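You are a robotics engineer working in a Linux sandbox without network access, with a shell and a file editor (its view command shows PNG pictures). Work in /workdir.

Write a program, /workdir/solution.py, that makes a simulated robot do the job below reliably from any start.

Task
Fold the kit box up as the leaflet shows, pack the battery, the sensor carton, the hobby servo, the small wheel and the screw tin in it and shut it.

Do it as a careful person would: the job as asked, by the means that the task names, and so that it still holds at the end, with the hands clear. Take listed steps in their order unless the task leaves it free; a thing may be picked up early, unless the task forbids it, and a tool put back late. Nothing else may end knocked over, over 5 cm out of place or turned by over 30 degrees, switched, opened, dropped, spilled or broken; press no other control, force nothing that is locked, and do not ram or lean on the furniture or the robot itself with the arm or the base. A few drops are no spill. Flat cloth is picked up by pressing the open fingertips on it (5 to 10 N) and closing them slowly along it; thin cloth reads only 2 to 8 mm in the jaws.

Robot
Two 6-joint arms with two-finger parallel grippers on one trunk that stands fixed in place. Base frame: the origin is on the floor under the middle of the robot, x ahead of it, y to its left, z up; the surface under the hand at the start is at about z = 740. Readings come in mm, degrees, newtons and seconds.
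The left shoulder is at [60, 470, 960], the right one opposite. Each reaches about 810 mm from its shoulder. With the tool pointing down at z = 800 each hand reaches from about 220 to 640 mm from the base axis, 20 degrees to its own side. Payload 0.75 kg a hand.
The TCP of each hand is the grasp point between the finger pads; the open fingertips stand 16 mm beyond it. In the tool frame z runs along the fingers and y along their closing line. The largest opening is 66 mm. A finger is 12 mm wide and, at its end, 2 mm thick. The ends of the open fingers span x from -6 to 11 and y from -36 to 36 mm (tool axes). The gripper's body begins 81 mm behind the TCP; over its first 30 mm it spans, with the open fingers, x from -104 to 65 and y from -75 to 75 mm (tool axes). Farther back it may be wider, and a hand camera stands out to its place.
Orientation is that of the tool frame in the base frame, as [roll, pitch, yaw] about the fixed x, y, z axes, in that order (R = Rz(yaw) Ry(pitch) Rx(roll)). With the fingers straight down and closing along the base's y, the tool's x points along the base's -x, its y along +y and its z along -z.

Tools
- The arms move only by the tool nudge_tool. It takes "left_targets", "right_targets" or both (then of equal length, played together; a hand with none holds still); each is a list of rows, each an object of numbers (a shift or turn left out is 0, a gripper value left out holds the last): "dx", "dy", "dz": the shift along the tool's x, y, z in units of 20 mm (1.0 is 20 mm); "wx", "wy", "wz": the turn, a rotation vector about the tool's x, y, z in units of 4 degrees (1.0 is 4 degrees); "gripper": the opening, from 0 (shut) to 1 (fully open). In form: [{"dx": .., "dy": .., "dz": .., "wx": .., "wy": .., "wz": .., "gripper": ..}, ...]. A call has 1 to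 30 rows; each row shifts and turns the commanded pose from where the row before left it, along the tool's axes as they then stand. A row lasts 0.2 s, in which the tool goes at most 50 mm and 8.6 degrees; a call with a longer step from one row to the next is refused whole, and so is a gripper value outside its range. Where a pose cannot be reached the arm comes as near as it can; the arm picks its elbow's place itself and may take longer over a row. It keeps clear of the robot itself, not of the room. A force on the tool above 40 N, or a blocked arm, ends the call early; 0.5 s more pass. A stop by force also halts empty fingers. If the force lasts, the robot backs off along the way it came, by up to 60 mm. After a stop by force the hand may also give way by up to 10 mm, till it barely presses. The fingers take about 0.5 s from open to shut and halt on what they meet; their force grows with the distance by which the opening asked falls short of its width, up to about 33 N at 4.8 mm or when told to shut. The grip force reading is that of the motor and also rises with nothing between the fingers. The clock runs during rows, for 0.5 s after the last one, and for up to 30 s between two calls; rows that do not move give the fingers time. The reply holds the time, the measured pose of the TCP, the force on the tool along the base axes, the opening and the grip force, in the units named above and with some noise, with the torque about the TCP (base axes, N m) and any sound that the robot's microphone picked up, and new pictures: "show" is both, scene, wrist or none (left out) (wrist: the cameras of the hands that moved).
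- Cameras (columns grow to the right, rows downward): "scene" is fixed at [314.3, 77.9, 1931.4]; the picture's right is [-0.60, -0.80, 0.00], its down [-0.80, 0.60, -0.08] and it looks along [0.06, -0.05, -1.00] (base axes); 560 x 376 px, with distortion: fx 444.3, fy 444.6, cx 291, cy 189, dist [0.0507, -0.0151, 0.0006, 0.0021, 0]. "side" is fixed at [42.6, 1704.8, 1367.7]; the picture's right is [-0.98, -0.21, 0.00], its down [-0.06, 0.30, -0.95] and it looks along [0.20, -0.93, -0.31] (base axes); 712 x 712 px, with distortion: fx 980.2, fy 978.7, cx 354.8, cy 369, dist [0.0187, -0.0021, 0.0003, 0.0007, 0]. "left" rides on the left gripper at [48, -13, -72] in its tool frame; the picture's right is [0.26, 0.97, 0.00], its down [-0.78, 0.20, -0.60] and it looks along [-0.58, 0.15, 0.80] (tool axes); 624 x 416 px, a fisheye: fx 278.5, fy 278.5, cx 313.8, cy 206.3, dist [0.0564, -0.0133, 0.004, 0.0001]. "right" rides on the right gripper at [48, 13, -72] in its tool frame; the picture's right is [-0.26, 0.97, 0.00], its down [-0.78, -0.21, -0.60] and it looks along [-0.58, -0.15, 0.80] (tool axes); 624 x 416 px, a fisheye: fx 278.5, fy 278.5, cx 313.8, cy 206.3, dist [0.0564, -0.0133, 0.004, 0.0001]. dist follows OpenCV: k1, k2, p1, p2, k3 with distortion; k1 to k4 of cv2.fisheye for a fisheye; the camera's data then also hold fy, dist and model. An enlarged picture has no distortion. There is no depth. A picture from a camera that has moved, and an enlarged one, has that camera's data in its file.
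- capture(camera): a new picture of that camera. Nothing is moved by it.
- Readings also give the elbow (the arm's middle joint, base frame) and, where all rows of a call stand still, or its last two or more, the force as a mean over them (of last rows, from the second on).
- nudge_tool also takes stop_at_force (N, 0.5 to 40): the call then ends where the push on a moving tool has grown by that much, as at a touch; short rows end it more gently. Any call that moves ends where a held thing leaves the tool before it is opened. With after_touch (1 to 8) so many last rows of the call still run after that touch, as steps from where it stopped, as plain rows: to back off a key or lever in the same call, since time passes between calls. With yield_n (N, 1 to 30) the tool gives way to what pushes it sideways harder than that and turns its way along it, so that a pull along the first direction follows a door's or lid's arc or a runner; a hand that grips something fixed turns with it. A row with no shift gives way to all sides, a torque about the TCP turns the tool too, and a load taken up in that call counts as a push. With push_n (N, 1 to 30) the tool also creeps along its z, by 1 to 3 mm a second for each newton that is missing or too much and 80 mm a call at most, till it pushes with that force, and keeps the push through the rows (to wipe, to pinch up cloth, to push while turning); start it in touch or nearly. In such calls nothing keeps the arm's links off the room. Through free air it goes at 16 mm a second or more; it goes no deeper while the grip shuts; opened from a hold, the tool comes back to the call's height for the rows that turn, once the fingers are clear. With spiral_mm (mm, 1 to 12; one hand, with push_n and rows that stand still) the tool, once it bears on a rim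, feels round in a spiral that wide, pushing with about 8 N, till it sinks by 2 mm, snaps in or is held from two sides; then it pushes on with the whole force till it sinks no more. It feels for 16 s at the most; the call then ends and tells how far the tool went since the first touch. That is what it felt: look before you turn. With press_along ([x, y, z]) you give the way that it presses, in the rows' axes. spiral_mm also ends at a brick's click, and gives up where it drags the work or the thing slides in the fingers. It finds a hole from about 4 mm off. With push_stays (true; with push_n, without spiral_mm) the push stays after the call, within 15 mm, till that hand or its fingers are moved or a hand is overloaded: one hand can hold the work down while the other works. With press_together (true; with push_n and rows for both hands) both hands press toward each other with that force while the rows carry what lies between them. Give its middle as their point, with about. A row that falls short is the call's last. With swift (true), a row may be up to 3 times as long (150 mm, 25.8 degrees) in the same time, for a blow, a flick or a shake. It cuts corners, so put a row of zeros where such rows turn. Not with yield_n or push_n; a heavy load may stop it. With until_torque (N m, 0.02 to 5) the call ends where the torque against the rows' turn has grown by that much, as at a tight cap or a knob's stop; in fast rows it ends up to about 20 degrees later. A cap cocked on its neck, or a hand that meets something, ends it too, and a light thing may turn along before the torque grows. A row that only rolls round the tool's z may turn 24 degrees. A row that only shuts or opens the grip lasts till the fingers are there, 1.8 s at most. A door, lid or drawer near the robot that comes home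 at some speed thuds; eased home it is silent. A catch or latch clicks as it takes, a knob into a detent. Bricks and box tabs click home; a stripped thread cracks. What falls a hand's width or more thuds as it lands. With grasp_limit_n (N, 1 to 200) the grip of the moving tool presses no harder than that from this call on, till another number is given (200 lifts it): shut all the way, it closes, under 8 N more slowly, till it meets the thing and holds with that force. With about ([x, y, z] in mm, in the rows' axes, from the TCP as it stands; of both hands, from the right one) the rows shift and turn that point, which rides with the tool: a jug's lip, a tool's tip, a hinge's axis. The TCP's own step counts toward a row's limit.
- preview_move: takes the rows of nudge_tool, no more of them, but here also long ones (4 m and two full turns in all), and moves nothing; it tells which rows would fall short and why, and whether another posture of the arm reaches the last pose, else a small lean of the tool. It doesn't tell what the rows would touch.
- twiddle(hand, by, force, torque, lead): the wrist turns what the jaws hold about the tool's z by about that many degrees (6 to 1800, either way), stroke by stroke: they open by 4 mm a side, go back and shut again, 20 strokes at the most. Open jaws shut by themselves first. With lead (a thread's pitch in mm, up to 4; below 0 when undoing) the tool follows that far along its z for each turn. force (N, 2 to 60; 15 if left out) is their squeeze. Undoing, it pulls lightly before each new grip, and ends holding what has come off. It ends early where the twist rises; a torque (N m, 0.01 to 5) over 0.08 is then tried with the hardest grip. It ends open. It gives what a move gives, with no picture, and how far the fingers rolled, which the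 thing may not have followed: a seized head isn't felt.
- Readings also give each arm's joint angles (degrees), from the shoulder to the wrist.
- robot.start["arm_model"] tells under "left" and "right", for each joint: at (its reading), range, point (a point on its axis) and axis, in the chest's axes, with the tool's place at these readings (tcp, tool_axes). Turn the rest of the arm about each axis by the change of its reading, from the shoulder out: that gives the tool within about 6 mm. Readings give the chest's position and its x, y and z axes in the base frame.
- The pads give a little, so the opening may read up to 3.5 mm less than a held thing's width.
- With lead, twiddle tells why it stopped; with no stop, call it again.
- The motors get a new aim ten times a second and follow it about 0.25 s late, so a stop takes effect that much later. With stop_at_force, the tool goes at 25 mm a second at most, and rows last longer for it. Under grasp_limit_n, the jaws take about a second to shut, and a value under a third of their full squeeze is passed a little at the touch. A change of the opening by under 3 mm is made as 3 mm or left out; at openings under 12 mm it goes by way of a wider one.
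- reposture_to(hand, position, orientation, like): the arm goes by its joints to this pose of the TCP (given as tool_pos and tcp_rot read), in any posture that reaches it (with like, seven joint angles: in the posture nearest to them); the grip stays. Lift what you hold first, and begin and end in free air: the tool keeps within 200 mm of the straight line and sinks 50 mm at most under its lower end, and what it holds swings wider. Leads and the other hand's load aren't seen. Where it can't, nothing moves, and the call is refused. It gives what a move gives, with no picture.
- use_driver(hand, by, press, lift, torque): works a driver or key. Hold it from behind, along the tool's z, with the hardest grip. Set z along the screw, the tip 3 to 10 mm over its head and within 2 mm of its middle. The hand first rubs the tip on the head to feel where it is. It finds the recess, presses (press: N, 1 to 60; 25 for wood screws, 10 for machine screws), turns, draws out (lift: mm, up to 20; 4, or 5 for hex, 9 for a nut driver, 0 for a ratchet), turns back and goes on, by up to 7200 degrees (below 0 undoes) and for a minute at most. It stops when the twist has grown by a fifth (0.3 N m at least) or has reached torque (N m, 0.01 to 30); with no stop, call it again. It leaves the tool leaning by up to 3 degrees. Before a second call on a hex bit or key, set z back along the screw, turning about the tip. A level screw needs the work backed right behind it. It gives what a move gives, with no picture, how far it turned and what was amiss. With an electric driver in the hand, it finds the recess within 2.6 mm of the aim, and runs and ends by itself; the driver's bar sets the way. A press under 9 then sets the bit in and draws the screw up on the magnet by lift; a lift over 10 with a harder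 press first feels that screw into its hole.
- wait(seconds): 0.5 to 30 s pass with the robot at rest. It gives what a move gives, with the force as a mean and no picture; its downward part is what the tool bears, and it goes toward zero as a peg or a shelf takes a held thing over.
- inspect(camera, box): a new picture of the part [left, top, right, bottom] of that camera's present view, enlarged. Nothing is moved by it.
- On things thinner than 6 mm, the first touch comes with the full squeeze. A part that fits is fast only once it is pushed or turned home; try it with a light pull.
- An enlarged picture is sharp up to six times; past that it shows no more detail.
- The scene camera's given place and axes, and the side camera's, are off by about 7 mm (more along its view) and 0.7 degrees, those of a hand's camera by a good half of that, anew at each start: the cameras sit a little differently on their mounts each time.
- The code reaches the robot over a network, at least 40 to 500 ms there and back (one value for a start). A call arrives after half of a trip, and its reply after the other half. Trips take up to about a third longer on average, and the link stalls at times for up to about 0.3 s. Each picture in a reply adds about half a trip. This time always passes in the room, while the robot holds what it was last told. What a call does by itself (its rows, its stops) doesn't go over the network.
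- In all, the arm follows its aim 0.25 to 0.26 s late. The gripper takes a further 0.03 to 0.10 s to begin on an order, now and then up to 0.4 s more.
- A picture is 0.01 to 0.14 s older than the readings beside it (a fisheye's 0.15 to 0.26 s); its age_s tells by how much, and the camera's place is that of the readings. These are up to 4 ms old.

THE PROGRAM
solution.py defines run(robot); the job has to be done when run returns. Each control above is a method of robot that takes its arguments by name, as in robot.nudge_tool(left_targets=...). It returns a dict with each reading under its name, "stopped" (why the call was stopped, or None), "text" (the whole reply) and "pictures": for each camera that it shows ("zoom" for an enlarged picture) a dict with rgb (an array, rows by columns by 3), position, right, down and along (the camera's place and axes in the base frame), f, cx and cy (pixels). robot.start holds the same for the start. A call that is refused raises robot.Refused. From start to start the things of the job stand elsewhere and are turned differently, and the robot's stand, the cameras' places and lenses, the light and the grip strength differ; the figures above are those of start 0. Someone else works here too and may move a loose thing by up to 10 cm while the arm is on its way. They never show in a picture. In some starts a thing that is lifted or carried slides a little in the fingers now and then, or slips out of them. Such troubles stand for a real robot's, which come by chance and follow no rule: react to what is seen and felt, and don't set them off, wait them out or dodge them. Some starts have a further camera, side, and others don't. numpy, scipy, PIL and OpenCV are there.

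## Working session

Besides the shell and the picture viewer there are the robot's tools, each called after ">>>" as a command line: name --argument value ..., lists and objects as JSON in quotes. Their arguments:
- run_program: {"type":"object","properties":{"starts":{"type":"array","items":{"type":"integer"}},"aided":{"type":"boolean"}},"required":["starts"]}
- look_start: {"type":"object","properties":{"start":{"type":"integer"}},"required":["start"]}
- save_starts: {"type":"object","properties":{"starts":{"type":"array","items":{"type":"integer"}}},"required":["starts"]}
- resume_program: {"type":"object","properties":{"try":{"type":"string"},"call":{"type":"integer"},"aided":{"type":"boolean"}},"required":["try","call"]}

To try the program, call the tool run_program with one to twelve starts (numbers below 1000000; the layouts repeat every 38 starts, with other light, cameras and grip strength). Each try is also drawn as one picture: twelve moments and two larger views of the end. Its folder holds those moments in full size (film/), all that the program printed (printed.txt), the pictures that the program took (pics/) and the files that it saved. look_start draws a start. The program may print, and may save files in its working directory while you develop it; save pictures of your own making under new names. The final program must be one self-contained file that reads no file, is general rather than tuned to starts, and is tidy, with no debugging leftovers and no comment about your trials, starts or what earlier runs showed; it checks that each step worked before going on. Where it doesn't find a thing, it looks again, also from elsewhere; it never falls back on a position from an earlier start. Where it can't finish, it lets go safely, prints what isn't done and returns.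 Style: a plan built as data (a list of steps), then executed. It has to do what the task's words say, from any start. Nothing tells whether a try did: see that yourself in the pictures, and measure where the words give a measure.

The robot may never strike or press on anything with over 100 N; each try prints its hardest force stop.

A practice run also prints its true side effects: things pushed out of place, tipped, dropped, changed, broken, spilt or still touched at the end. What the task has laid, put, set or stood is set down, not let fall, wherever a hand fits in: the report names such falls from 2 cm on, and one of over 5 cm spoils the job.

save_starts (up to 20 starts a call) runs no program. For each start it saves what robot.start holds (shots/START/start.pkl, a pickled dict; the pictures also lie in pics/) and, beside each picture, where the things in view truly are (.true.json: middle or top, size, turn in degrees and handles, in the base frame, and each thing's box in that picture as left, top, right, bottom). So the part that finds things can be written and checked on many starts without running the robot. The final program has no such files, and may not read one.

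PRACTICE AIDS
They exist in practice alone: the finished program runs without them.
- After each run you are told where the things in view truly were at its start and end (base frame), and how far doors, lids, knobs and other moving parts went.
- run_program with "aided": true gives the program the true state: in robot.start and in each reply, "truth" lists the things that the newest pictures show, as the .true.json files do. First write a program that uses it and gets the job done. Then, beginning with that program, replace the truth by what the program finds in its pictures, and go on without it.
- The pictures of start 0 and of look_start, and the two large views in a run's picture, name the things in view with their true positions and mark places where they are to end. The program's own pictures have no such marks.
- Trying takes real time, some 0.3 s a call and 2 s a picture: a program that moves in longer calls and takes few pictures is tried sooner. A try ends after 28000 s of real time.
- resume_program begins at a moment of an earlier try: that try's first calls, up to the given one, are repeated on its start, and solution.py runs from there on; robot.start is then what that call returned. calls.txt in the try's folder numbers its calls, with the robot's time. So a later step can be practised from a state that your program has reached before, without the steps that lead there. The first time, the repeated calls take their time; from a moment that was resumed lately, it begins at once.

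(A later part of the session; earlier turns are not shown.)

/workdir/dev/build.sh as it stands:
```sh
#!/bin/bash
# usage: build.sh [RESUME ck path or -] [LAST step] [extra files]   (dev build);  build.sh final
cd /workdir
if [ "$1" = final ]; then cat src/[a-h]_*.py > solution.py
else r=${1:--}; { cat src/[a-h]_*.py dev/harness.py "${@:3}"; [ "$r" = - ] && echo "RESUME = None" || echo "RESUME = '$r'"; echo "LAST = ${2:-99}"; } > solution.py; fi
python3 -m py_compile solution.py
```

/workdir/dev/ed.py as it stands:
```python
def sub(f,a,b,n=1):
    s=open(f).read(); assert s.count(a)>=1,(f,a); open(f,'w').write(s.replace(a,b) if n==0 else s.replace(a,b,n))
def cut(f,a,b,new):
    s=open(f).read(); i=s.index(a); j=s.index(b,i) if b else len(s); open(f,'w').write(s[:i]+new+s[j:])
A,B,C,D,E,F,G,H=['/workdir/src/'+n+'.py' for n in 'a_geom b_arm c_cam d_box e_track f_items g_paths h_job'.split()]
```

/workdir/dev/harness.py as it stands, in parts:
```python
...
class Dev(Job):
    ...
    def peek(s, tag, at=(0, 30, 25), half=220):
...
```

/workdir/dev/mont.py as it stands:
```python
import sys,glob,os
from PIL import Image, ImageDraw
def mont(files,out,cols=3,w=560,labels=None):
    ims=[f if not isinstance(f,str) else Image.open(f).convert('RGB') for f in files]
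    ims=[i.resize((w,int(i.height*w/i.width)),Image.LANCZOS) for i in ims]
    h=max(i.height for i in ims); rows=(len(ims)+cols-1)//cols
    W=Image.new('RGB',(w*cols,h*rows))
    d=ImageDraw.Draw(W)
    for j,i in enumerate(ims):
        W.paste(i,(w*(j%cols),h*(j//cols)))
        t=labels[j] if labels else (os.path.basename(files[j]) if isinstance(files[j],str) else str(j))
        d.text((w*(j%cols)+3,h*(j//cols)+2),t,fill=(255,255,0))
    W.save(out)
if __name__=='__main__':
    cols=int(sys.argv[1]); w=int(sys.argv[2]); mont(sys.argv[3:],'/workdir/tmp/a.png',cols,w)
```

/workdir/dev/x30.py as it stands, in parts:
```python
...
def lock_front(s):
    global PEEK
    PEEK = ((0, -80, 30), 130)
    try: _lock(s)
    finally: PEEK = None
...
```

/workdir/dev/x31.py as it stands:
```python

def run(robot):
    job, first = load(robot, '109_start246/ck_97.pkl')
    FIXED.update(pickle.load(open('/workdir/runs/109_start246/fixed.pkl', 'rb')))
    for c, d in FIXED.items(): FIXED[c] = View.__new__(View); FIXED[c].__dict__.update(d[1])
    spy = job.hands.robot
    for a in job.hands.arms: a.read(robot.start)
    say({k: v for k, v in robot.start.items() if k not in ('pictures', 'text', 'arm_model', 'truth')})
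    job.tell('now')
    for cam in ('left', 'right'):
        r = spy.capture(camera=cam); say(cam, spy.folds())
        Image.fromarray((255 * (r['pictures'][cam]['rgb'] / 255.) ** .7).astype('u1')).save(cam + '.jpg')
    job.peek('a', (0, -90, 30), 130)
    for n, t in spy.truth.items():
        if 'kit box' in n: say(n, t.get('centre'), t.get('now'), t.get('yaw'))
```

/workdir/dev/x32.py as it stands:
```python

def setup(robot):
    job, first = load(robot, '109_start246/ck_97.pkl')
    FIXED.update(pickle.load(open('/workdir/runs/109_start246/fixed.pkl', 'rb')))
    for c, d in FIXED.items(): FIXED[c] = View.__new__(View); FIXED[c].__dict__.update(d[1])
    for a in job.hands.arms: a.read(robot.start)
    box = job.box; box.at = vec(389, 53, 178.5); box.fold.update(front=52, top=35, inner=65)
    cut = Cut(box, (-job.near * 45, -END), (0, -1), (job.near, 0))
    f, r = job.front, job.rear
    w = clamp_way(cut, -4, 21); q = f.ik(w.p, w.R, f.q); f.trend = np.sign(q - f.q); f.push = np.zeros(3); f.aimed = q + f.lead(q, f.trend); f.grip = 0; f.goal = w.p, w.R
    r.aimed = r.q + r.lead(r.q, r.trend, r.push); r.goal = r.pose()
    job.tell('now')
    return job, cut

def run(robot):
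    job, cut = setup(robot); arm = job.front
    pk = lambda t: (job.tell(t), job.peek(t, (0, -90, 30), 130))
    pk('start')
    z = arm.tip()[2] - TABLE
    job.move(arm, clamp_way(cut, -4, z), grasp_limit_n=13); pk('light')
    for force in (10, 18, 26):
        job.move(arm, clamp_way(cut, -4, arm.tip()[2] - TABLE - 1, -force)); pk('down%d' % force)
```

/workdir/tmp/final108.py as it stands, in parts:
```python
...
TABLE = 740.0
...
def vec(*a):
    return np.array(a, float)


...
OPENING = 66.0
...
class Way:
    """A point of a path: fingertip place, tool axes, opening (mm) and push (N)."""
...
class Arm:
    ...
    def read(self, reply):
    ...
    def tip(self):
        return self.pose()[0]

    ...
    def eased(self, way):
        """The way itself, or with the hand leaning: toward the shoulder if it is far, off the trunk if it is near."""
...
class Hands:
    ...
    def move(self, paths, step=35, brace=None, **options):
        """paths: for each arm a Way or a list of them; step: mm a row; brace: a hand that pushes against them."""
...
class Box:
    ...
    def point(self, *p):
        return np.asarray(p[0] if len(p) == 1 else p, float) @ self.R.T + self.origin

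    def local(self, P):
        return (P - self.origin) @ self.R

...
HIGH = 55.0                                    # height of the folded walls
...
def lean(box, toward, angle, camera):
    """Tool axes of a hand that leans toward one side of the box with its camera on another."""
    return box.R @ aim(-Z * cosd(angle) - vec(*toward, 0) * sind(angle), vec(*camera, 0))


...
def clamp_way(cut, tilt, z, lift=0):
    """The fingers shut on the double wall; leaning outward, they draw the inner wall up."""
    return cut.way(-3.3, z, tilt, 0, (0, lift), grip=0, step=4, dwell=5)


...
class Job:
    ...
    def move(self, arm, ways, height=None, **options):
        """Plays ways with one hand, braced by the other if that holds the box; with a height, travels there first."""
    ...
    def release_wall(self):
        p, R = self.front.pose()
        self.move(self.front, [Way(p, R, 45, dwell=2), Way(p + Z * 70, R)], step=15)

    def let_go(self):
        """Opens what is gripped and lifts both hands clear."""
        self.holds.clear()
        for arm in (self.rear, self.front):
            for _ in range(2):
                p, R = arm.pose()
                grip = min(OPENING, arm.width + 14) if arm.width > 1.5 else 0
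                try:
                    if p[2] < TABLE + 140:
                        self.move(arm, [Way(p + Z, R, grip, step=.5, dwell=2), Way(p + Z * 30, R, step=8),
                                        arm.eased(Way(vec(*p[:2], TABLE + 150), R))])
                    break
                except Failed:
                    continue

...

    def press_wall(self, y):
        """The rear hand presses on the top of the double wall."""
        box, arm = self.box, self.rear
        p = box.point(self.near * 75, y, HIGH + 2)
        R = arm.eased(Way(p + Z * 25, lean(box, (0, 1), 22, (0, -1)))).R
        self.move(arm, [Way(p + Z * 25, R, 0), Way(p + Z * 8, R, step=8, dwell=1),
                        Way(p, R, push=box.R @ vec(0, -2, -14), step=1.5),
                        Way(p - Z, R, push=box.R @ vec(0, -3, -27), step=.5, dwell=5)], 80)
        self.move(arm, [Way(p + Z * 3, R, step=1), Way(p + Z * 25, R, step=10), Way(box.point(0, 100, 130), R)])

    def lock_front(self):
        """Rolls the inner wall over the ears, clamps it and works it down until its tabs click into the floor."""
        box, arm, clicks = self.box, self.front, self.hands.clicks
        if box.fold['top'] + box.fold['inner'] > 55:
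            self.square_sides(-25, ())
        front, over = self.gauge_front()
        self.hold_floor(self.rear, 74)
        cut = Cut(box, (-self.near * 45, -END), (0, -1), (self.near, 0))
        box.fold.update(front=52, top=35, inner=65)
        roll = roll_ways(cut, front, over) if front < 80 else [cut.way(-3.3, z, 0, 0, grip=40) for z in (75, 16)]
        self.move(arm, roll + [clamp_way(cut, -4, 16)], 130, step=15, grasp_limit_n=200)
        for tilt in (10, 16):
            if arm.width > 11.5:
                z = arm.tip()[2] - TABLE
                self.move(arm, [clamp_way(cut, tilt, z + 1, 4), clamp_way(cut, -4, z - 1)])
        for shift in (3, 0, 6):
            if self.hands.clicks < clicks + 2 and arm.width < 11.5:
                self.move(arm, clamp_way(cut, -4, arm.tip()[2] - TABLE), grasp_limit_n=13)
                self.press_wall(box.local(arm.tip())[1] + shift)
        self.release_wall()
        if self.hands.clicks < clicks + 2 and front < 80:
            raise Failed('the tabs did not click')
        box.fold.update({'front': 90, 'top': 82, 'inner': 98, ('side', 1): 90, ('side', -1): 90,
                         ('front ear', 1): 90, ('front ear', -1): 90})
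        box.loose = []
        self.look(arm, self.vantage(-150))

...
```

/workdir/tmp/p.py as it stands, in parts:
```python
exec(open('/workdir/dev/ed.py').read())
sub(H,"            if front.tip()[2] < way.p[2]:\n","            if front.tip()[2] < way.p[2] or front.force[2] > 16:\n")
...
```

View /workdir/tmp/a.png

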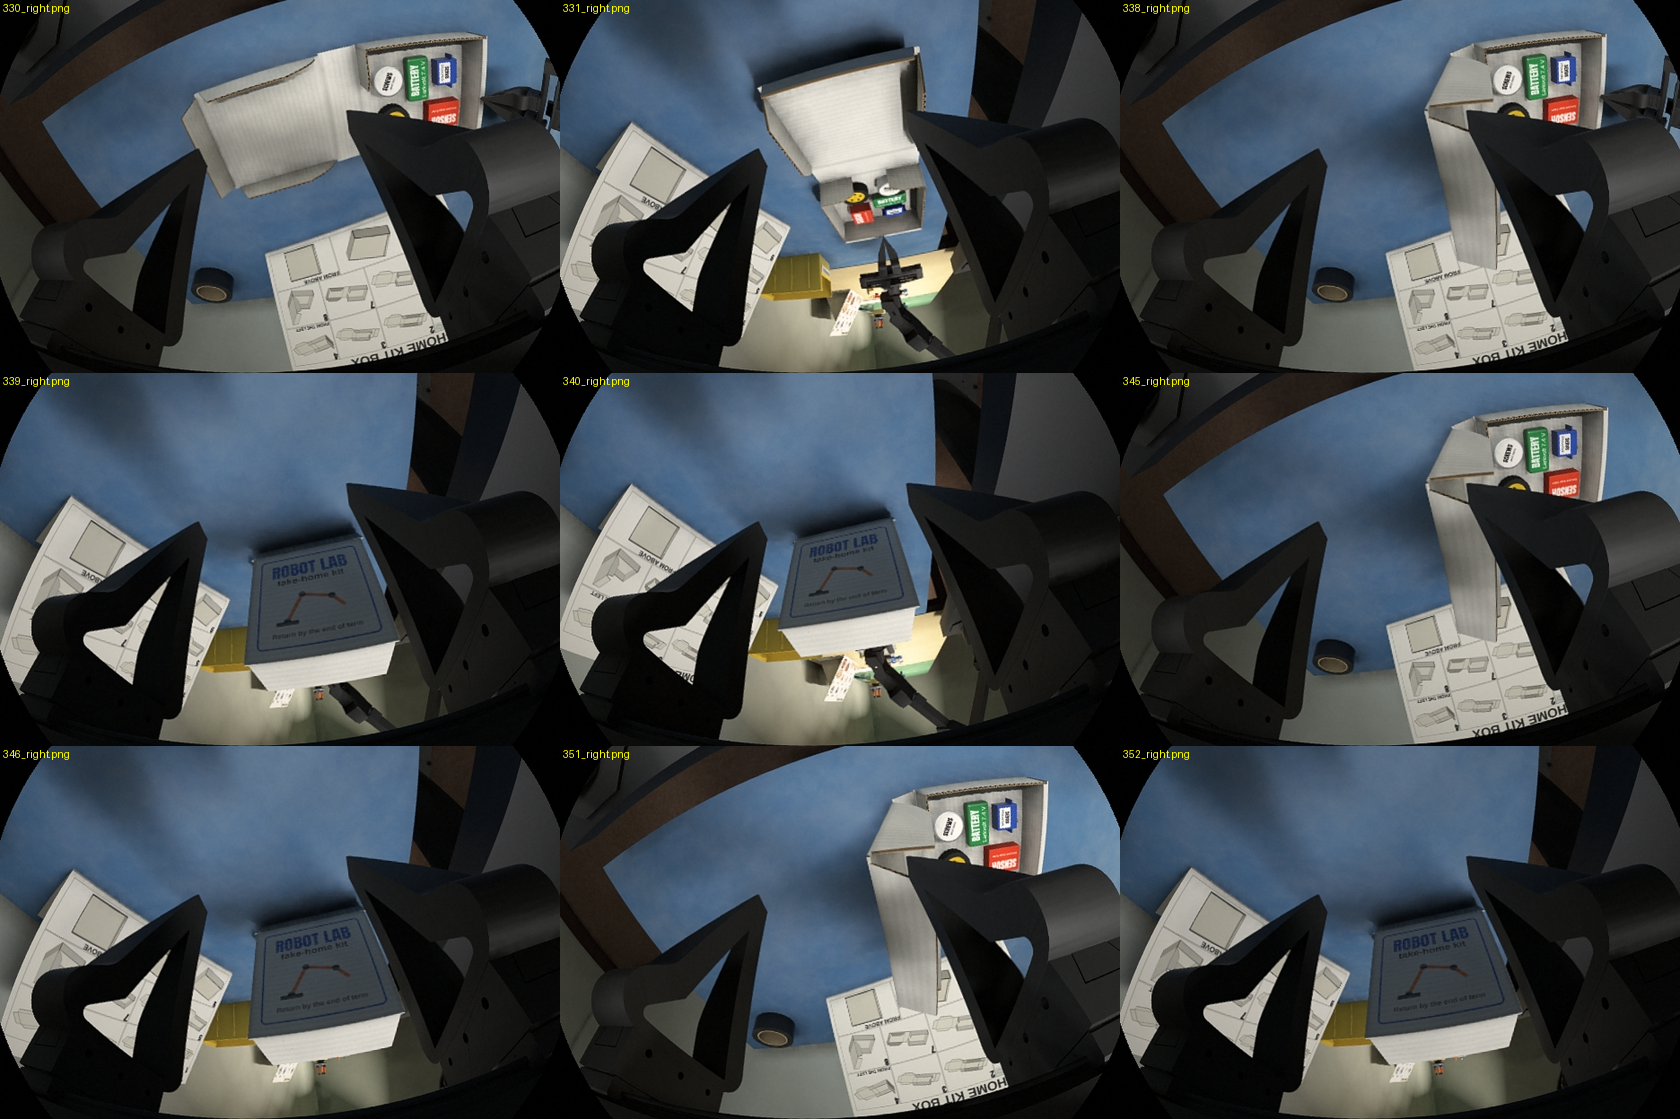

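```bash
cd /workdir; cat src/e_track.py
```

```text
def panel_rims():
    """Points along every panel's outline, flat: panel's number, place, outward direction, whether it is a cut."""
    rims = [edge_points(panel[3]) for panel in PANELS.values()]
    index = np.repeat(range(len(rims)), [len(P) for P, _ in rims])
    P, N = map(np.vstack, zip(*rims))
    cut = ~np.any([in_outline(panel[3], P + .5 * N) for panel in PANELS.values()], 0)
    return index, np.c_[P, np.full(len(P), CARD / 2)], np.c_[N, np.zeros(len(N))], cut


RIM_PANEL, RIM_AT, RIM_AWAY, RIM_CUT = panel_rims()
SHAPES = [np.vstack([np.linspace((*a, CARD / 2), (*b, CARD / 2), 2 + int(np.linalg.norm(b - a) / 25))[:-1]
                     for a, b in zip(panel[3], np.roll(panel[3], -1, 0))]) for panel in PANELS.values()]


def placed(box):
    """Turn and shift of every panel in the base frame."""
    R, t = map(np.array, zip(*box.frames().values()))
    return box.R @ R, box.point(t)


def rim_points(frames, k, flat):
    """Where the rim points with these numbers and flat places now are."""
    R, t = frames
    return np.einsum('nij,nj->ni', R[RIM_PANEL[k]], flat) + t[RIM_PANEL[k]]


def first_hit(frames, eye, rays):
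    """How far each ray goes before it meets card, and how squarely that face looks up."""
    best, up = np.full(len(rays), np.inf), np.zeros(len(rays))
    for R, t, panel in zip(*frames, PANELS.values()):
        o, d = (eye - t) @ R, rays @ R
        with np.errstate(divide='ignore', invalid='ignore'):
            far = np.nan_to_num((CARD / 2 - o[2]) / d[:, 2], posinf=-1, neginf=-1)
        hit = (far > 0) & (far < best) & in_outline(panel[3], o[:2] + d[:, :2] * far[:, None])
        best[hit], up[hit] = far[hit], R[2, 2] * np.sign(o[2] - CARD / 2)
    return best, up


def visible_rims(view, box, among=None):
    """The rim points that should show: numbers, flat places, pixels, normals, the colour that falls there, and
    how many pixels farther out the table should show (0 if it should not)."""
    frames = placed(box)
    k = np.arange(len(RIM_AT)) if among is None else np.flatnonzero(among[RIM_PANEL])
    R = frames[0][RIM_PANEL[k]]
    mid, away = rim_points(frames, k, RIM_AT[k]), np.einsum('nij,nj->ni', R, RIM_AWAY[k])
    facing = (unit(view.p - mid) * R[:, :, 2]).sum(1)
    half = np.sign(facing)[:, None] * CARD / 2
    u, n = view.across(mid + half * R[:, :, 2], np.cross(away, R[:, :, 2]), away)
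    keep = view.inside(u) & (np.abs(facing) > .12) & (unit(mid - view.p) @ view.R[:, 2] > .2)
    if not keep.any():
        return None
    k, R, mid, facing, half, u, n = (a[keep] for a in (k, R, mid, facing, half, u, n))
    far, lit = np.linalg.norm(mid - view.p, axis=1), R[:, 2, 2] * np.sign(facing) > .5
    cut_face = (((view.project(mid - half * R[:, :, 2]) - u) * n).sum(1) * RIM_CUT[k]).clip(0)
    clear = first_hit(frames, view.p, view.rays(u - 3 * n))[0] > far - 3 - 2 / np.abs(facing) - far * .015
    behind, up = first_hit(frames, view.p, view.rays(u + (2.5 + cut_face)[:, None] * n))
    table = np.isinf(behind) & (view.sample(view.board, u) < .5)
    shows = table | np.where(lit, cut_face > 1.2, RIM_CUT[k] & (up > .8))
    good = clear & shows & (view.sample(view.hidden, u) < .5)
    if not good.any():
        return None
    outer = ~lit & (cut_face > 0)
    flat = RIM_AT[k] + np.where(outer[:, None], -half, half) * Z
    void = table & (view.sample(view.void, u) > .5)
    colour = np.select([lit[:, None], void[:, None], table[:, None]], [X, Y, X - Z], -X)
    blue = np.where(table & ~void, np.where(outer, 0, cut_face) + 3.5, 0)
    return [a[good] for a in (k, flat, u + (outer * cut_face)[:, None] * n, n, colour, blue)]


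def colour_edges(view, u, n, colour, reach):
    """Looks across each point for the nearest strong fall of its colour."""
    s = np.arange(-reach - 3, reach + 3.1, .5)
    uv = u[:, None] + s[None, :, None] * n[:, None]
    rgb, hidden = view.sample(view.rgb, uv), view.sample(view.hidden, uv)
    signal, level = (rgb * colour[:, None]).sum(2), (rgb[..., 0] + rgb[..., 2]) / 2
    i, k = np.arange(6, len(s) - 6), np.arange(len(u))
    before, step, after = (signal[:, i - 2 + d] - signal[:, i + 2 + d] for d in (-1, 0, 1))
    share = step / (level[:, i] + 15)
    good = (share > .11) & (step >= before) & (step >= after) & (hidden[:, i] < .5) & view.inside(uv[:, i])
    score = np.where(good, np.log(share.clip(.01, .3)) - np.abs(s[i]) / reach, -9)
    j = score.argmax(1)
    a, b, c = before[k, j], step[k, j], after[k, j]
    off = s[i[j]] + .25 * (c - a) / np.maximum(2 * b - a - c, 1e-3)
    return score[k, j] > -9, u + off[:, None] * n


def carried_by(name):
    """Which panels turn with this crease."""
    def hangs(panel):
        return panel == name or panel != 'floor' and hangs(PANELS[panel][0])
    return np.array([hangs(panel) for panel in PANELS])


def rim_score(view, rims):
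    """Counts the rim points that a picture shows, less half of those that it does not."""
    if not rims:
        return 0
    u, n, colour, blue = rims[2:]
    met, at = colour_edges(view, u, n, colour, 3.5)
    met &= (blue == 0) | (view.sample(view.bare, at + blue[:, None] * n) > -.3)
    return 1.5 * met.sum() - .5 * len(met)


def cover(views, box):
    """How many more pixels of card than of bare table lie within the box's shape."""
    outlines, total = [(R @ points.T).T + t for points, R, t in zip(SHAPES, *placed(box))], 0
    for view in views:
        shape = np.zeros(view.hidden.shape, np.uint8)
        for outline in np.split(view.project(np.vstack(outlines)), np.cumsum(list(map(len, outlines)))[:-1]):
            cv2.fillPoly(shape, [np.int32(outline.clip(-2000, 2000) * 16)], 1, shift=4)
        total -= cv2.sumElems(view.bare * shape)[0]
    return total


def fold_score(box, views, creases):
    """How well the pictures show the rims of the panels that turn with some creases."""
    among = np.any([carried_by(name) for name in creases], 0)
    return sum(rim_score(view, visible_rims(view, box, among)) for view in views)


def scan(box, views, folds):
    """Folds the box in that of these ways which the pictures bear out best; returns its rim score."""
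    boxes = [box.folded(fold) for fold in folds]
    covers = np.array([cover(views, other) for other in boxes])
    likely = covers.argsort()[::-1][:40]
    scores = np.array([fold_score(boxes[i], views, folds[0]) for i in likely])
    best = np.argmax(scores + covers[likely] / 100)
    box.fold.update(folds[likely[best]])
    return scores[best]


def settle(misses, x, spread):
    """One step of a fit that is not led astray by wild misses, and that expects x to be 0 give or take spread."""
    r, step = misses(x), np.zeros(len(x))
    J = np.column_stack([misses(x + d) - r for d in .01 * np.eye(len(x))]) / .01
    for _ in range(12):
        weighted = J.T / (1 + (r + J @ step) ** 2)
        step = -np.linalg.solve(weighted @ J + np.diag(spread ** -2.), weighted @ r + x / spread ** 2)
    return x + step


def track(box, views, creases, unsure, reaches):
    """Fits the box's place and some creases to pictures, leaving out what turns with the unsure ones.

    Returns the share of the rim that was met, across and along the box."""
    sure = ~np.any([carried_by(name) for name in (None, *unsure)], 0)
    at0, fold0, eyes = box.at.copy(), [box.fold[c] for c in creases], [(view.p, view.R) for view in views]
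    spread = np.r_[7, 7, 1.7, np.full(len(creases), 7), np.tile(np.repeat((.17, .07), 3), len(views))]
    x = np.zeros(len(spread))

    def edges(x):
        box.at = at0 + x[:3]
        box.fold.update(zip(creases, fold0 + x[3:3 + len(creases)]))
        for view, (p, R), y in zip(views, eyes, x[3 + len(creases):].reshape(-1, 6)):
            view.p, view.R = p + y[:3], rot(y[3:]) @ R
        frames = placed(box)
        return np.concatenate([((view.project(rim_points(frames, k, flat)) - u) * n).sum(1)
                               for view, k, flat, n, _, u in found])

    for reach in reaches:
        rims = [(view, visible_rims(view, box, sure)) for view in views]
        found = [(view, r[0], r[1], r[3], *colour_edges(view, *r[2:5], reach)) for view, r in rims if r]
        if not found:
            return np.zeros(2)
        k, good = (np.concatenate([f[i] for f in found]) for i in (1, 4))
        for _ in range(2):
            x = settle(lambda x: edges(x)[good] / max(.7, reach / 5), x, spread)
        met = good & (np.abs(edges(x)) < 2)
    across = np.abs(RIM_AWAY[k, 0]) > .7
    steps = np.vstack([np.diff(r[2], axis=0, prepend=0) for _, r in rims if r])
    length = np.linalg.norm(steps, axis=1).clip(0, 5) / 5
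    return vec(*[(length[met & kind].sum() + 3) / (length[kind].sum() + 6) for kind in (across, ~across)])


def locate(expected, views, creases=(), folds=None):
    """Tracks the box from where it should be, and from round about if it is not plainly there.

    Returns the box, the share of its rim that was met, and the score of the best of the folds."""
    loose, tried = [name for name in expected.loose if name not in creases], []
    loose += [('front ear', s) for s in (1, -1) if expected.fold['inner'] > 85]

    def start_from(at, handicap):
        box, score = expected.moved(at), np.inf
        for view in views:
            view.place()
        shares = track(box, views, creases, loose + list(folds[0] if folds else ()), (24, 14, 8, 4, 2.5))
        if folds:
            score = scan(box, views, folds)
            shares = max(shares, track(box, views, creases, loose, (6, 4, 2.5)), key=min)
            score = max(score, fold_score(box, views, folds[0]) - 20)
        tried.append((shares.sum() - handicap, box, shares.min(), score))
        return max(tried, key=lambda t: t[0])[1:]

    box, share, score = start_from(expected.at, 0)
    if share < .65 or np.linalg.norm((box.at - expected.at) * (1, 1, 5)) > 12:
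        for shift in (X, -X, Y, -Y):
            box, share, score = start_from(expected.at + 24 * shift, .08)
        at, pivot = box.at, views[0].on_level(views[0].c, TABLE)[0, :2]
        for turn in (4, -4, 8, -8):
            box, share, score = start_from(vec(*pivot + rot(Z * turn)[:2, :2] @ (at[:2] - pivot), at[2] + turn), .08)
    return box, share, score


def bright_from(view, box):
    """Seen from low in front: at what height over the front wall's foot the lit lid or flap begins."""
    heights = np.arange(25, 165, .5)
    points = box.point(lattice(np.linspace(-35, 35, 15), (-END,), heights))
    light = np.median(view.sample(view.red, view.project(points)).reshape(15, -1), 0)
    rise = np.convolve(light, np.r_[np.linspace(0, 1, 24), np.linspace(-1, 0, 24)], 'valid')
    i = 23 + rise.argmax()
    return heights[i] if light[i + 4:i + 20].sum() > 1.45 * light[i - 20:i - 4].sum() else np.inf
```

```bash
cd /workdir; grep -h "back=.* lid=" runs/0[89]*/out.txt runs/10*/out.txt | grep look | sed -E 's/.*share ([0-9.]+)\/([0-9]+) s([-0-9]+) (back=[^ ]+ lid=[^ ]+).*/\1 \2 \3 \4/' | sort -n | head -30; echo; grep -H "look" runs/0[89]*/out.txt runs/10*/out.txt | sed -E 's/^runs\/([^/]+)\/out.txt:([0-9,]+) .*share ([0-9.]+)\/([0-9]+) ?(s[-0-9]+)? ?([^|]*)\|.*/\3 \1 \2 \5 \6/' | sort -n | head -30; grep -h look runs/0[89]*/out.txt runs/10*/out.txt | wc -l
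```

```text
0.34 36 49 back=75(88) lid=17(91)
0.36 36 48 back=75(88) lid=15(91)
0.51 36 14 back=95(?) lid=-12(62)
0.53 36 192 back=103(?) lid=27(?)
0.54 36 316 back=45(?) lid=29(?)
0.56 36 346 back=47(?) lid=25(?)
0.57 36 327 back=47(?) lid=26(28)
0.58 36 346 back=100(?) lid=79(94)
0.59 36 267 back=47(?) lid=27(?)
0.59 36 384 back=50(?) lid=23(?)
0.59 36 418 back=88(?) lid=91(94)
0.60 18 170 back=100(?) lid=79(94)
0.60 18 170 back=46(?) lid=26(?)
0.60 18 194 back=46(?) lid=27(?)
0.60 18 202 back=46(?) lid=27(?)
0.60 18 296 back=50(?) lid=23(?)
0.61 18 134 back=47(?) lid=28(?)
0.61 18 186 back=45(?) lid=29(?)
0.61 18 195 back=47(?) lid=27(?)
0.61 18 205 back=46(?) lid=27(?)
0.61 18 80 back=35(?) lid=16(17)
0.61 36 -81 back=48(?) lid=26(?)
0.61 36 218 back=46(?) lid=25(?)
0.62 18 118 back=43(46) lid=40(38)
0.62 18 126 back=46(?) lid=29(?)
0.62 18 184 back=101(?) lid=79(94)
0.62 18 244 back=44(?) lid=16(?)
0.62 36 268 back=53(?) lid=19(?)
0.63 18 168 back=45(?) lid=29(?)
0.63 18 198 back=45(?) lid=29(?)

0.00 104_start116 231,232   
runs/080_start17/out.txt:308 TROUBLE the box is not where it was ['shut', 'lower_lid', 'gauge_gap', 'gauge_gap', 'look', 'look']
runs/080_start30/out.txt:254 TROUBLE a panel cannot be made out ['shut', 'gauge_lid', 'look', 'look']
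runs/083_start77/out.txt:348 TROUBLE the box is not where it was ['shut', 'gauge_lid', 'look', 'look']
runs/083_start77/out.txt:355 TROUBLE the box is not where it was ['shut', 'gauge_lid', 'look', 'look']
runs/083_start81/out.txt:262 TROUBLE a panel cannot be made out ['shut', 'gauge_lid', 'look', 'look']
runs/083_start81/out.txt:271 TROUBLE a panel cannot be made out ['shut', 'gauge_lid', 'look', 'look']
runs/083_start81/out.txt:280 TROUBLE a panel cannot be made out ['shut', 'gauge_lid', 'look', 'look']
runs/085_start141/out.txt:54 TROUBLE a panel cannot be made out ['fold_side', 'fold_panel', 'gauge', 'look', 'look']
runs/085_start141/out.txt:62 TROUBLE a panel cannot be made out ['fold_side', 'fold_panel', 'gauge', 'look', 'look']
runs/085_start141/out.txt:69 TROUBLE a panel cannot be made out ['fold_side', 'fold_panel', 'gauge', 'look', 'look']
runs/085_start141/out.txt:76 TROUBLE a panel cannot be made out ['fold_side', 'fold_panel', 'gauge', 'look', 'look']
runs/104_start116/out.txt:237 TROUBLE the box is not where it was ['pack', 'carry', 'slot_now', 'look', 'look']
0.34 083_start77 346,347,348 s49 back=75(88) lid=17(91) 
0.36 083_start77 353,354,355 s48 back=75(88) lid=15(91) 
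0.37 080_start17 307,308   
0.51 080_start17 297,298,299 s14 back=95(?) lid=-12(62) 
0.53 080_start17 274,275,276 s192 back=103(?) lid=27(?) 
0.54 080_start17 214,215   
0.54 085_start124 270,271,272 s316 back=45(?) lid=29(?) 
0.55 080_start17 184,185   
0.55 080_start30 215,216   
0.56 080_start23 207,208   
0.56 085_start118 272,273,274 s346 back=47(?) lid=25(?) 
0.57 083_start92 222,223   
0.57 083_start92 273,274   
0.57 084_start17 269,270   
0.57 099_start118 326,327,328 s327 back=47(?) lid=26(28) 
0.58 080_start11 311,312,313 s346 back=100(?) lid=79(94) 
0.58 080_start30 176,177   
2662
```

```bash
cd /workdir; python3 - <<'EOF'
exec(open('/workdir/dev/ed.py').read())
cut(H, "    def press_wall(self, y):", "    def lock_front(self):", '''    def press_wall(self, cut, shift, clicks):
        """The rear hand presses on the double wall while the front one eases its grip and slides down, till a click."""
        box, front, rear = self.box, self.front, self.rear
        self.move(front, clamp_way(cut, -4, max(21, front.tip()[2] - TABLE)), grasp_limit_n=12)
        p = box.point(self.near * 75, box.local(front.tip())[1] + shift, HIGH + 2)
        R = rear.eased(Way(p + Z * 25, lean(box, (0, 1), 22, (0, -1)))).R
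        self.move(rear, [Way(p + Z * 25, R, 0), Way(p + Z * 8, R, step=8, dwell=1),
                         Way(p, R, push=box.R @ vec(0, -2, -14), step=1.5),
                         Way(p - Z, R, push=box.R @ vec(0, -3, -25), step=.5, dwell=5)], 80)
        for grip in (8, 5, 3):
            if self.hands.clicks < clicks:
                self.move(front, clamp_way(cut, -4, max(8, front.tip()[2] - TABLE - 1), -5), grasp_limit_n=grip)
        self.move(rear, [Way(p + Z * 3, R, step=1), Way(p + Z * 25, R, step=10), Way(box.point(0, 100, 130), R)])

''')
sub(H, "        box, arm, clicks = self.box, self.front, self.hands.clicks\n", "        box, arm, clicks = self.box, self.front, self.hands.clicks + 2\n")
sub(H, '''        for shift in (3, 0, 6):
            if self.hands.clicks < clicks + 2 and arm.width < 11.5:
                self.move(arm, clamp_way(cut, -4, arm.tip()[2] - TABLE), grasp_limit_n=13)
                self.press_wall(box.local(arm.tip())[1] + shift)
        self.release_wall()
        if self.hands.clicks < clicks + 2 and front < 80:
''', '''        for shift in (2, -1, 5):
            if self.hands.clicks < clicks and arm.width < 11.5:
                self.press_wall(cut, shift, clicks)
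        self.release_wall()
        if self.hands.clicks < clicks and front < 80:
''')
sub(H, "grip = min(OPENING, arm.width + 14) if arm.width > 1.5 else 0", "grip = np.clip(arm.width + 14, 48, OPENING) if arm.width > 1.5 else 0")
EOF
cat > dev/x33.py <<'EOF'

def run(robot):
    job, cut = setup(robot); arm = job.front; box = job.box; rear = job.rear
    clicks = job.hands.clicks + 2
    for shift in (2, -1, 5):
        if job.hands.clicks < clicks and arm.width < 11.5:
            job.press_wall(cut, shift, clicks)
    job.release_wall(); job.peek('end', (0, -90, 30), 130)
EOF
dev/build.sh - 9 dev/x32.py dev/x33.py
```

```text
(no output)
```

>>> resume_program --try "108_start246" --call 87 --aided true

```text
start 246: the program ran to its end; ended at 368 s after 21 calls; force stops 0; side effects: kit box front is still touched; kit box inner is still touched; picture: runs/115_start246/film.png
truly, at the start (base frame, mm): kit box middle [379.0, 17.0, 741.0], turned 164.0 degrees; battery middle [686.0, 201.0, 749.0], turned 162.0 degrees; kit box inside top [378.0, 16.0, 743.0], turned 164.0 degrees; sensor carton middle [447.0, 329.0, 750.0], turned 76.0 degrees; hobby servo middle [354.0, 357.0, 750.0], turned -56.0 degrees; small wheel middle [413.0, -456.0, 750.0], turned -141.0 degrees; screw tin middle [250.0, -398.0, 750.0], turned 13.0 degrees; kit box lid middle [314.0, -215.0, 741.0], turned to 0.0 degrees (shut 90.0, open 0.0); kit box left lid wing middle [417.0, -247.0, 741.0], turned to 0.0 degrees (shut 90.0, open 0.0); kit box back wall middle [346.0, -101.0, 741.0], turned to -0.0 degrees (shut 90.0, open 0.0); kit box left back ear middle [459.0, -132.0, 741.0], turned to 0.0 degrees (shut 90.0, open 0.0); kit box inner wall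 middle [428.0, 193.0, 741.0], turned to -0.0 degrees (shut 90.0, open 0.0); kit box wall top middle [420.0, 165.0, 741.0], turned to -0.0 degrees (shut 90.0, open 0.0); kit box right front ear middle [298.0, 167.0, 741.0], turned to -0.0 degrees (shut 90.0, open 0.0); kit box front wall middle [412.0, 136.0, 741.0], turned to -0.0 degrees (shut 90.0, open 0.0); kit box right lid wing middle [209.0, -189.0, 741.0], turned to 0.0 degrees (shut 90.0, open 0.0)
truly, at the end (base frame, mm): kit box middle [392.0, 69.0, 774.0], turned 178.0 degrees; battery middle [686.0, 201.0, 749.0], turned 162.0 degrees; kit box inside top [392.0, 67.0, 776.0], turned 178.0 degrees; sensor carton middle [447.0, 329.0, 750.0], turned 76.0 degrees; hobby servo middle [354.0, 357.0, 750.0], turned -56.0 degrees; small wheel middle [413.0, -456.0, 750.0], turned -141.0 degrees; screw tin middle [250.0, -398.0, 750.0], turned 13.0 degrees; kit box left front ear middle [457.0, 157.0, 812.0], turned to 89.2 degrees (shut 90.0, open 0.0); kit box inner wall middle [394.0, 140.0, 826.0], turned to 86.5 degrees (shut 90.0, open 0.0); kit box front wall middle [395.0, 165.0, 813.0], turned to 84.0 degrees (shut 90.0, open 0.0); kit box wall top middle [395.0, 162.0, 841.0], turned to 45.4 degrees (shut 90.0, open 0.0); kit box left side middle [484.0, 63.0, 801.0], turned to 89.6 degrees (shut 90.0, open 0.0); kit box right front ear middle [332.0, 161.0, 813.0], turned to 89.1 degrees (shut 90.0, open 0.0); kit box back wall middle [389.0, -53.0, 760.0], turned to 1.1 degrees (shut 90.0, open 0.0); kit box left back ear middle [500.0, -51.0, 787.0], turned to -41.7 degrees (shut 90.0, open 0.0); kit box right back ear middle [278.0, -46.0, 786.0], turned to -39.2 degrees (shut 90.0, open 0.0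)
truly, parts that move: kit box lid turns from 90 (shut) to 0 (open) degrees: 0 at the start, -0.1 to 1.7 on the way, 1.7 at the end; kit box left lid wing turns from 90 (shut) to 0 (open) degrees: 0 at the start, 0 to 0 on the way, 0 at the end; kit box back wall turns from 90 (shut) to 0 (open) degrees: -0 at the start, -0.3 to 1.1 on the way, 1.1 at the end; kit box left back ear turns from 90 (shut) to 0 (open) degrees: 0 at the start, -41.7 to 0 on the way, -41.7 at the end; kit box inner wall turns from 90 (shut) to 0 (open) degrees: -0 at the start, -0 to 122.4 on the way, 86.5 at the end; kit box wall top turns from 90 (shut) to 0 (open) degrees: -0 at the start, -0 to 71.3 on the way, 45.4 at the end; kit box right front ear turns from 90 (shut) to 0 (open) degrees: -0 at the start, -0 to 89.1 on the way, 89.1 at the end; kit box front wall turns from 90 (shut) to 0 (open) degrees: -0 at the start, -0 to 90.6 on the way, 84 at the end
```

```bash
cd /workdir; cp tmp/final108.py solution.py; cat runs/115_start246/out.txt | cut -c1-200
```

```text
97    now l [-48 -91  21] F[ 5 -4 10] w8 | r [ 3 73  2] F[-3 -4 14] w0
98    miss [-2.8  2.3 -0.6] l [-48 -91  20] F[ 4 -3  8] w9 | r [ 3 73  2] F[-2 -3 15] w0
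99    miss [ 3.5  1.7 -3.7] l [-48 -91  20] F[ 1 -1  7] w9 | r [ 78 -87  52] F[-1  1 23] w0
100    miss [-3.4  2.3 -1. ] l [-48 -91  18] F[ 0  0 10] w9 | r [ 79 -87  51] F[-1  0 21] w0
101    miss [-3.6  2.1 -3.1] l [-49 -91  14] F[-1  1  8] w9 | r [ 79 -87  51] F[-1  0 23] w0
102    miss [-2.6  1.8 -4.1] l [-48 -91   9] F[-2  3  5] w10 | r [ 79 -87  51] F[-1 -1 22] w0
104    miss [  0.9  -0.7 -12.7] l [-44 -94   8] F[-1  1  0] w9 | r [ -1  98 133] F[-3 -3 -1] w0
105    miss [ 5.3 -0.2 -2.1] l [-44 -95   9] F[-1  1 -3] w9 | r [ 80 -95  54] F[-3 -5 24] w0
106    miss [-0.1 -0.9 -4.7] l [-45 -94   3] F[ 3 -3 10] w10 | r [ 80 -95  54] F[-3 -5 22] w0
107    miss [-0.2 -0.9 -4.8] l [-45 -94   3] F[ 7 -6 13] w9 | r [ 80 -95  53] F[-3 -5 23] w0
108    miss [-0.2 -0.9 -4.8] l [-45 -94   3] F[ 3 -3 13] w10 | r [ 80 -95  53] F[-3 -4 23] w0
110    miss [  2.3  -2.6 -16.4] l [-43 -96   5] F[-2  2 -1] w9 | r [ -3  99 133] F[-2 -3 -1] w0
111    miss [  7.2  14.8 -37.4] l [-42 -96   5] F[-1  2 -2] w9 | r [ 82 -76  19] F[-3 -2  4] w0
112    miss [ 1.9 -0.3 -4.6] l [-43 -94   3] F[ 5 -3 15] w9 | r [ 80 -74  16] F[-4 -3  4] w0
113    miss [ 1.6  0.  -4.6] l [-43 -93   3] F[ 6 -4 15] w9 | r [ 80 -73  16] F[-4 -3  4] w0
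114    miss [ 1.6  0.  -4.5] l [-43 -93   3] F[ 7 -5 13] w10 | r [ 80 -73  15] F[-3 -3  4] w0
118   peek end front=84 top=45 inner=86 back=1 Rfe=89 Rbe=-39 Ls=90 Lfe=89 Lbe=-42
```

```bash
cd /workdir; dev/build.sh - 9 dev/x31.py; python3 - <<'EOF'
import json
for l in open('/workdir/runs/109_start246/log.jsonl'):
    d=json.loads(l)
    if 98<=d['n']<=106 and d['call']=='nudge_tool': print(d['n'],d['clock'],d['left_tool_pos'],d['left_tcp_rot'],d['left_gripper_width'],d['left_gripper_force'],d['left_force'])
EOF
```

```text
98 339.5 [406.6, 267.7, 891.6] [-179.7, 23.4, 93.8] 65.4 0.0 [-2.3, 1.0, 0.7]
99 343.5 [331.4, 150.9, 887.5] [-176.9, -1.6, -177.2] 65.4 0.1 [-1.8, 2.2, 0.3]
100 351.1 [452.0, 155.9, 832.4] [-153.1, -0.9, -177.0] 65.4 0.1 [-3.7, 3.9, 3.3]
101 357.7 [449.4, 131.6, 780.4] [-179.4, -1.2, -176.8] 20.1 33.4 [-4.2, 2.3, 6.7]
102 358.9 [449.4, 131.6, 780.4] [-179.4, -1.2, -176.8] 20.1 32.6 [-4.5, 3.4, 7.5]
103 363.9 [448.8, 136.9, 781.9] [179.7, -1.6, -176.7] 8.7 28.0 [-4.6, 4.4, 2.1]
105 366.3 [446.1, 137.3, 853.3] [-179.9, -1.3, -177.2] 44.6 0.1 [1.3, -0.8, -2.5]
```

>>> resume_program --try "108_start246" --call 85 --aided true

```text
start 246: the program ran to its end; ended at 293 s after 3 calls; force stops 0; side effects: kit box is still touched; kit box inner is still touched; picture: runs/116_start246/film.png
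truly, at the start (base frame, mm): kit box middle [379.0, 17.0, 741.0], turned 164.0 degrees; battery middle [686.0, 201.0, 749.0], turned 162.0 degrees; kit box inside top [378.0, 16.0, 743.0], turned 164.0 degrees; sensor carton middle [447.0, 329.0, 750.0], turned 76.0 degrees; hobby servo middle [354.0, 357.0, 750.0], turned -56.0 degrees; small wheel middle [413.0, -456.0, 750.0], turned -141.0 degrees; screw tin middle [250.0, -398.0, 750.0], turned 13.0 degrees; kit box lid middle [314.0, -215.0, 741.0], turned to 0.0 degrees (shut 90.0, open 0.0); kit box left lid wing middle [417.0, -247.0, 741.0], turned to 0.0 degrees (shut 90.0, open 0.0); kit box back wall middle [346.0, -101.0, 741.0], turned to -0.0 degrees (shut 90.0, open 0.0); kit box left back ear middle [459.0, -132.0, 741.0], turned to 0.0 degrees (shut 90.0, open 0.0); kit box inner wall middle [428.0, 193.0, 741.0], turned to -0.0 degrees (shut 90.0, open 0.0); kit box wall top middle [420.0, 165.0, 741.0], turned to -0.0 degrees (shut 90.0, open 0.0); kit box right front ear middle [298.0, 167.0, 741.0], turned to -0.0 degrees (shut 90.0, open 0.0); kit box front wall middle [412.0, 136.0, 741.0], turned to -0.0 degrees (shut 90.0, open 0.0); kit box right lid wing middle [209.0, -189.0, 741.0], turned to 0.0 degrees (shut 90.0, open 0.0)
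truly, at the end (base frame, mm): kit box middle [393.0, 50.0, 741.0], turned 178.0 degrees; battery middle [686.0, 201.0, 749.0], turned 162.0 degrees; kit box inside top [393.0, 48.0, 743.0], turned 178.0 degrees; sensor carton middle [447.0, 329.0, 750.0], turned 76.0 degrees; hobby servo middle [354.0, 357.0, 750.0], turned -56.0 degrees; small wheel middle [413.0, -456.0, 750.0], turned -141.0 degrees; screw tin middle [250.0, -398.0, 750.0], turned 13.0 degrees; kit box back wall middle [389.0, -73.0, 741.0], turned to 0.2 degrees (shut 90.0, open 0.0); kit box inner wall middle [396.0, 128.0, 821.0], turned to 29.2 degrees (shut 90.0, open 0.0); kit box wall top middle [396.0, 145.0, 798.0], turned to 9.8 degrees (shut 90.0, open 0.0); kit box left front ear middle [460.0, 141.0, 769.0], turned to 90.0 degrees (shut 90.0, open 0.0); kit box front wall middle [396.0, 146.0, 768.0], turned to 90.5 degrees (shut 90.0, open 0.0); kit box right back ear middle [280.0, -62.0, 769.0], turned to -39.3 degrees (shut 90.0, open 0.0); kit box left back ear middle [501.0, -69.0, 767.0], turned to -41.8 degrees (shut 90.0, open 0.0); kit box right side middle [302.0, 53.0, 768.0], turned to 91.9 degrees (shut 90.0, open 0.0); kit box left side middle [486.0, 47.0, 768.0], turned to 87.4 degrees (shut 90.0, open 0.0)
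truly, parts that move: kit box lid turns from 90 (shut) to 0 (open) degrees: 0 at the start, -0.2 to 0 on the way, -0.2 at the end; kit box left lid wing turns from 90 (shut) to 0 (open) degrees: 0 at the start, 0 to 0.1 on the way, 0.1 at the end; kit box back wall turns from 90 (shut) to 0 (open) degrees: -0 at the start, -0 to 0.2 on the way, 0.2 at the end; kit box left back ear turns from 90 (shut) to 0 (open) degrees: 0 at the start, -75.7 to 0.1 on the way, -41.8 at the end; kit box inner wall turns from 90 (shut) to 0 (open) degrees: -0 at the start, -0 to 29.2 on the way, 29.2 at the end; kit box wall top turns from 90 (shut) to 0 (open) degrees: -0 at the start, -0.1 to 9.8 on the way, 9.8 at the end; kit box right front ear turns from 90 (shut) to 0 (open) degrees: -0 at the start, -71.8 to 152.2 on the way, 88.9 at the end; kit box front wall turns from 90 (shut) to 0 (open) degrees: -0 at the start, -0.1 to 90.5 on the way, 90.5 at the end
```

>>> resume_program --try "108_start246" --call 86 --aided true

```text
start 246: the program ran to its end; ended at 300 s after 3 calls; force stops 0; side effects: kit box is still touched; kit box front is still touched; kit box inner is still touched; picture: runs/117_start246/film.png
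truly, at the start (base frame, mm): kit box middle [379.0, 17.0, 741.0], turned 164.0 degrees; battery middle [686.0, 201.0, 749.0], turned 162.0 degrees; kit box inside top [378.0, 16.0, 743.0], turned 164.0 degrees; sensor carton middle [447.0, 329.0, 750.0], turned 76.0 degrees; hobby servo middle [354.0, 357.0, 750.0], turned -56.0 degrees; small wheel middle [413.0, -456.0, 750.0], turned -141.0 degrees; screw tin middle [250.0, -398.0, 750.0], turned 13.0 degrees; kit box lid middle [314.0, -215.0, 741.0], turned to 0.0 degrees (shut 90.0, open 0.0); kit box left lid wing middle [417.0, -247.0, 741.0], turned to 0.0 degrees (shut 90.0, open 0.0); kit box back wall middle [346.0, -101.0, 741.0], turned to -0.0 degrees (shut 90.0, open 0.0); kit box left back ear middle [459.0, -132.0, 741.0], turned to 0.0 degrees (shut 90.0, open 0.0); kit box inner wall middle [428.0, 193.0, 741.0], turned to -0.0 degrees (shut 90.0, open 0.0); kit box wall top middle [420.0, 165.0, 741.0], turned to -0.0 degrees (shut 90.0, open 0.0); kit box right front ear middle [298.0, 167.0, 741.0], turned to -0.0 degrees (shut 90.0, open 0.0); kit box front wall middle [412.0, 136.0, 741.0], turned to -0.0 degrees (shut 90.0, open 0.0); kit box right lid wing middle [209.0, -189.0, 741.0], turned to 0.0 degrees (shut 90.0, open 0.0)
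truly, at the end (base frame, mm): kit box middle [393.0, 50.0, 741.0], turned 178.0 degrees; battery middle [686.0, 201.0, 749.0], turned 162.0 degrees; kit box inside top [393.0, 49.0, 743.0], turned 178.0 degrees; sensor carton middle [447.0, 329.0, 750.0], turned 76.0 degrees; hobby servo middle [354.0, 357.0, 750.0], turned -56.0 degrees; small wheel middle [413.0, -456.0, 750.0], turned -141.0 degrees; screw tin middle [250.0, -398.0, 750.0], turned 13.0 degrees; kit box left front ear middle [459.0, 141.0, 768.0], turned to 89.9 degrees (shut 90.0, open 0.0); kit box back wall middle [389.0, -73.0, 742.0], turned to 0.2 degrees (shut 90.0, open 0.0); kit box inner wall middle [396.0, 135.0, 775.0], turned to 127.7 degrees (shut 90.0, open 0.0); kit box front wall middle [396.0, 147.0, 768.0], turned to 90.4 degrees (shut 90.0, open 0.0); kit box wall top middle [396.0, 144.0, 797.0], turned to 36.7 degrees (shut 90.0, open 0.0); kit box left side middle [485.0, 47.0, 768.0], turned to 89.3 degrees (shut 90.0, open 0.0); kit box right front ear middle [335.0, 146.0, 767.0], turned to 89.9 degrees (shut 90.0, open 0.0); kit box right back ear middle [280.0, -62.0, 769.0], turned to -39.3 degrees (shut 90.0, open 0.0); kit box left back ear middle [500.0, -69.0, 768.0], turned to -41.7 degrees (shut 90.0, open 0.0)
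truly, parts that move: kit box lid turns from 90 (shut) to 0 (open) degrees: 0 at the start, 0 to 0 on the way, 0 at the end; kit box left lid wing turns from 90 (shut) to 0 (open) degrees: 0 at the start, 0 to 0 on the way, 0 at the end; kit box back wall turns from 90 (shut) to 0 (open) degrees: -0 at the start, -0 to 0.2 on the way, 0.2 at the end; kit box left back ear turns from 90 (shut) to 0 (open) degrees: 0 at the start, -41.8 to 0 on the way, -41.7 at the end; kit box inner wall turns from 90 (shut) to 0 (open) degrees: -0 at the start, -0 to 128.5 on the way, 127.7 at the end; kit box wall top turns from 90 (shut) to 0 (open) degrees: -0 at the start, -0 to 36.8 on the way, 36.7 at the end; kit box right front ear turns from 90 (shut) to 0 (open) degrees: -0 at the start, -0 to 90 on the way, 89.9 at the end; kit box front wall turns from 90 (shut) to 0 (open) degrees: -0 at the start, -0 to 90.5 on the way, 90.4 at the end
```

```bash
cd /workdir; cp tmp/final108.py solution.py; for r in 116 117; do head -5 runs/${r}_start246/out.txt | cut -c1-330; done; python3 dev/mont.py 3 560 runs/116_start246/{left.jpg,right.jpg,p*.jpg} runs/117_start246/{left.jpg,right.jpg,p*.jpg}
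```

```text
{'stopped': None, 'clock': 293.0, 'left_tool_pos': [447.3, 160.1, 835.7], 'left_tcp_rot': [-153.0, -0.8, -178.3], 'left_force': [-1.8, 2.4, 4.3], 'left_ft_torque': [-0.09, 0.08, -0.05], 'left_gripper_width': 64.8, 'left_gripper_force': 0.0, 'left_joint angles': [29.5, 30.1, 0.0, 95.8, 33.7, 45.3, 9.2], 'left_elbow': [235.9, 369.
97    now l [ -35 -105   76] F[ 2 -2  4] w65 | r [15 69  1] F[ 0  2 25] w0
left front=90 top=10 inner=29 Rs=92 Rbe=-39 Ls=87 Lfe=90 Lbe=-42
right front=90 top=10 inner=29 Rs=92 Rbe=-39 Ls=87 Lfe=90 Lbe=-42
100   peek a front=90 top=10 inner=29 Rs=92 Rbe=-39 Ls=87 Lfe=90 Lbe=-42
{'stopped': 'stopped in row 26 (left hand): the held thing left the tool; the commanded pose is now the measured one', 'clock': 299.2, 'left_tool_pos': [443.3, 136.6, 780.5], 'left_tcp_rot': [-176.4, -0.7, -178.3], 'left_force': [0.7, 0.0, 2.7], 'left_ft_torque': [0.06, 0.08, 0.02], 'left_gripper_width': 16.7, 'left_gripper_forc
97    now l [-37 -90  23] F[-1  0  3] w17 | r [16 69  2] F[2 3 4] w0
left front=90 top=37 inner=128 Rfe=90 Rbe=-39 Ls=89 Lfe=90 Lbe=-42
right front=90 top=37 inner=128 Rfe=90 Rbe=-39 Ls=89 Lfe=90 Lbe=-42
100   peek a front=90 top=37 inner=128 Rfe=90 Rbe=-39 Ls=89 Lfe=90 Lbe=-42
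```

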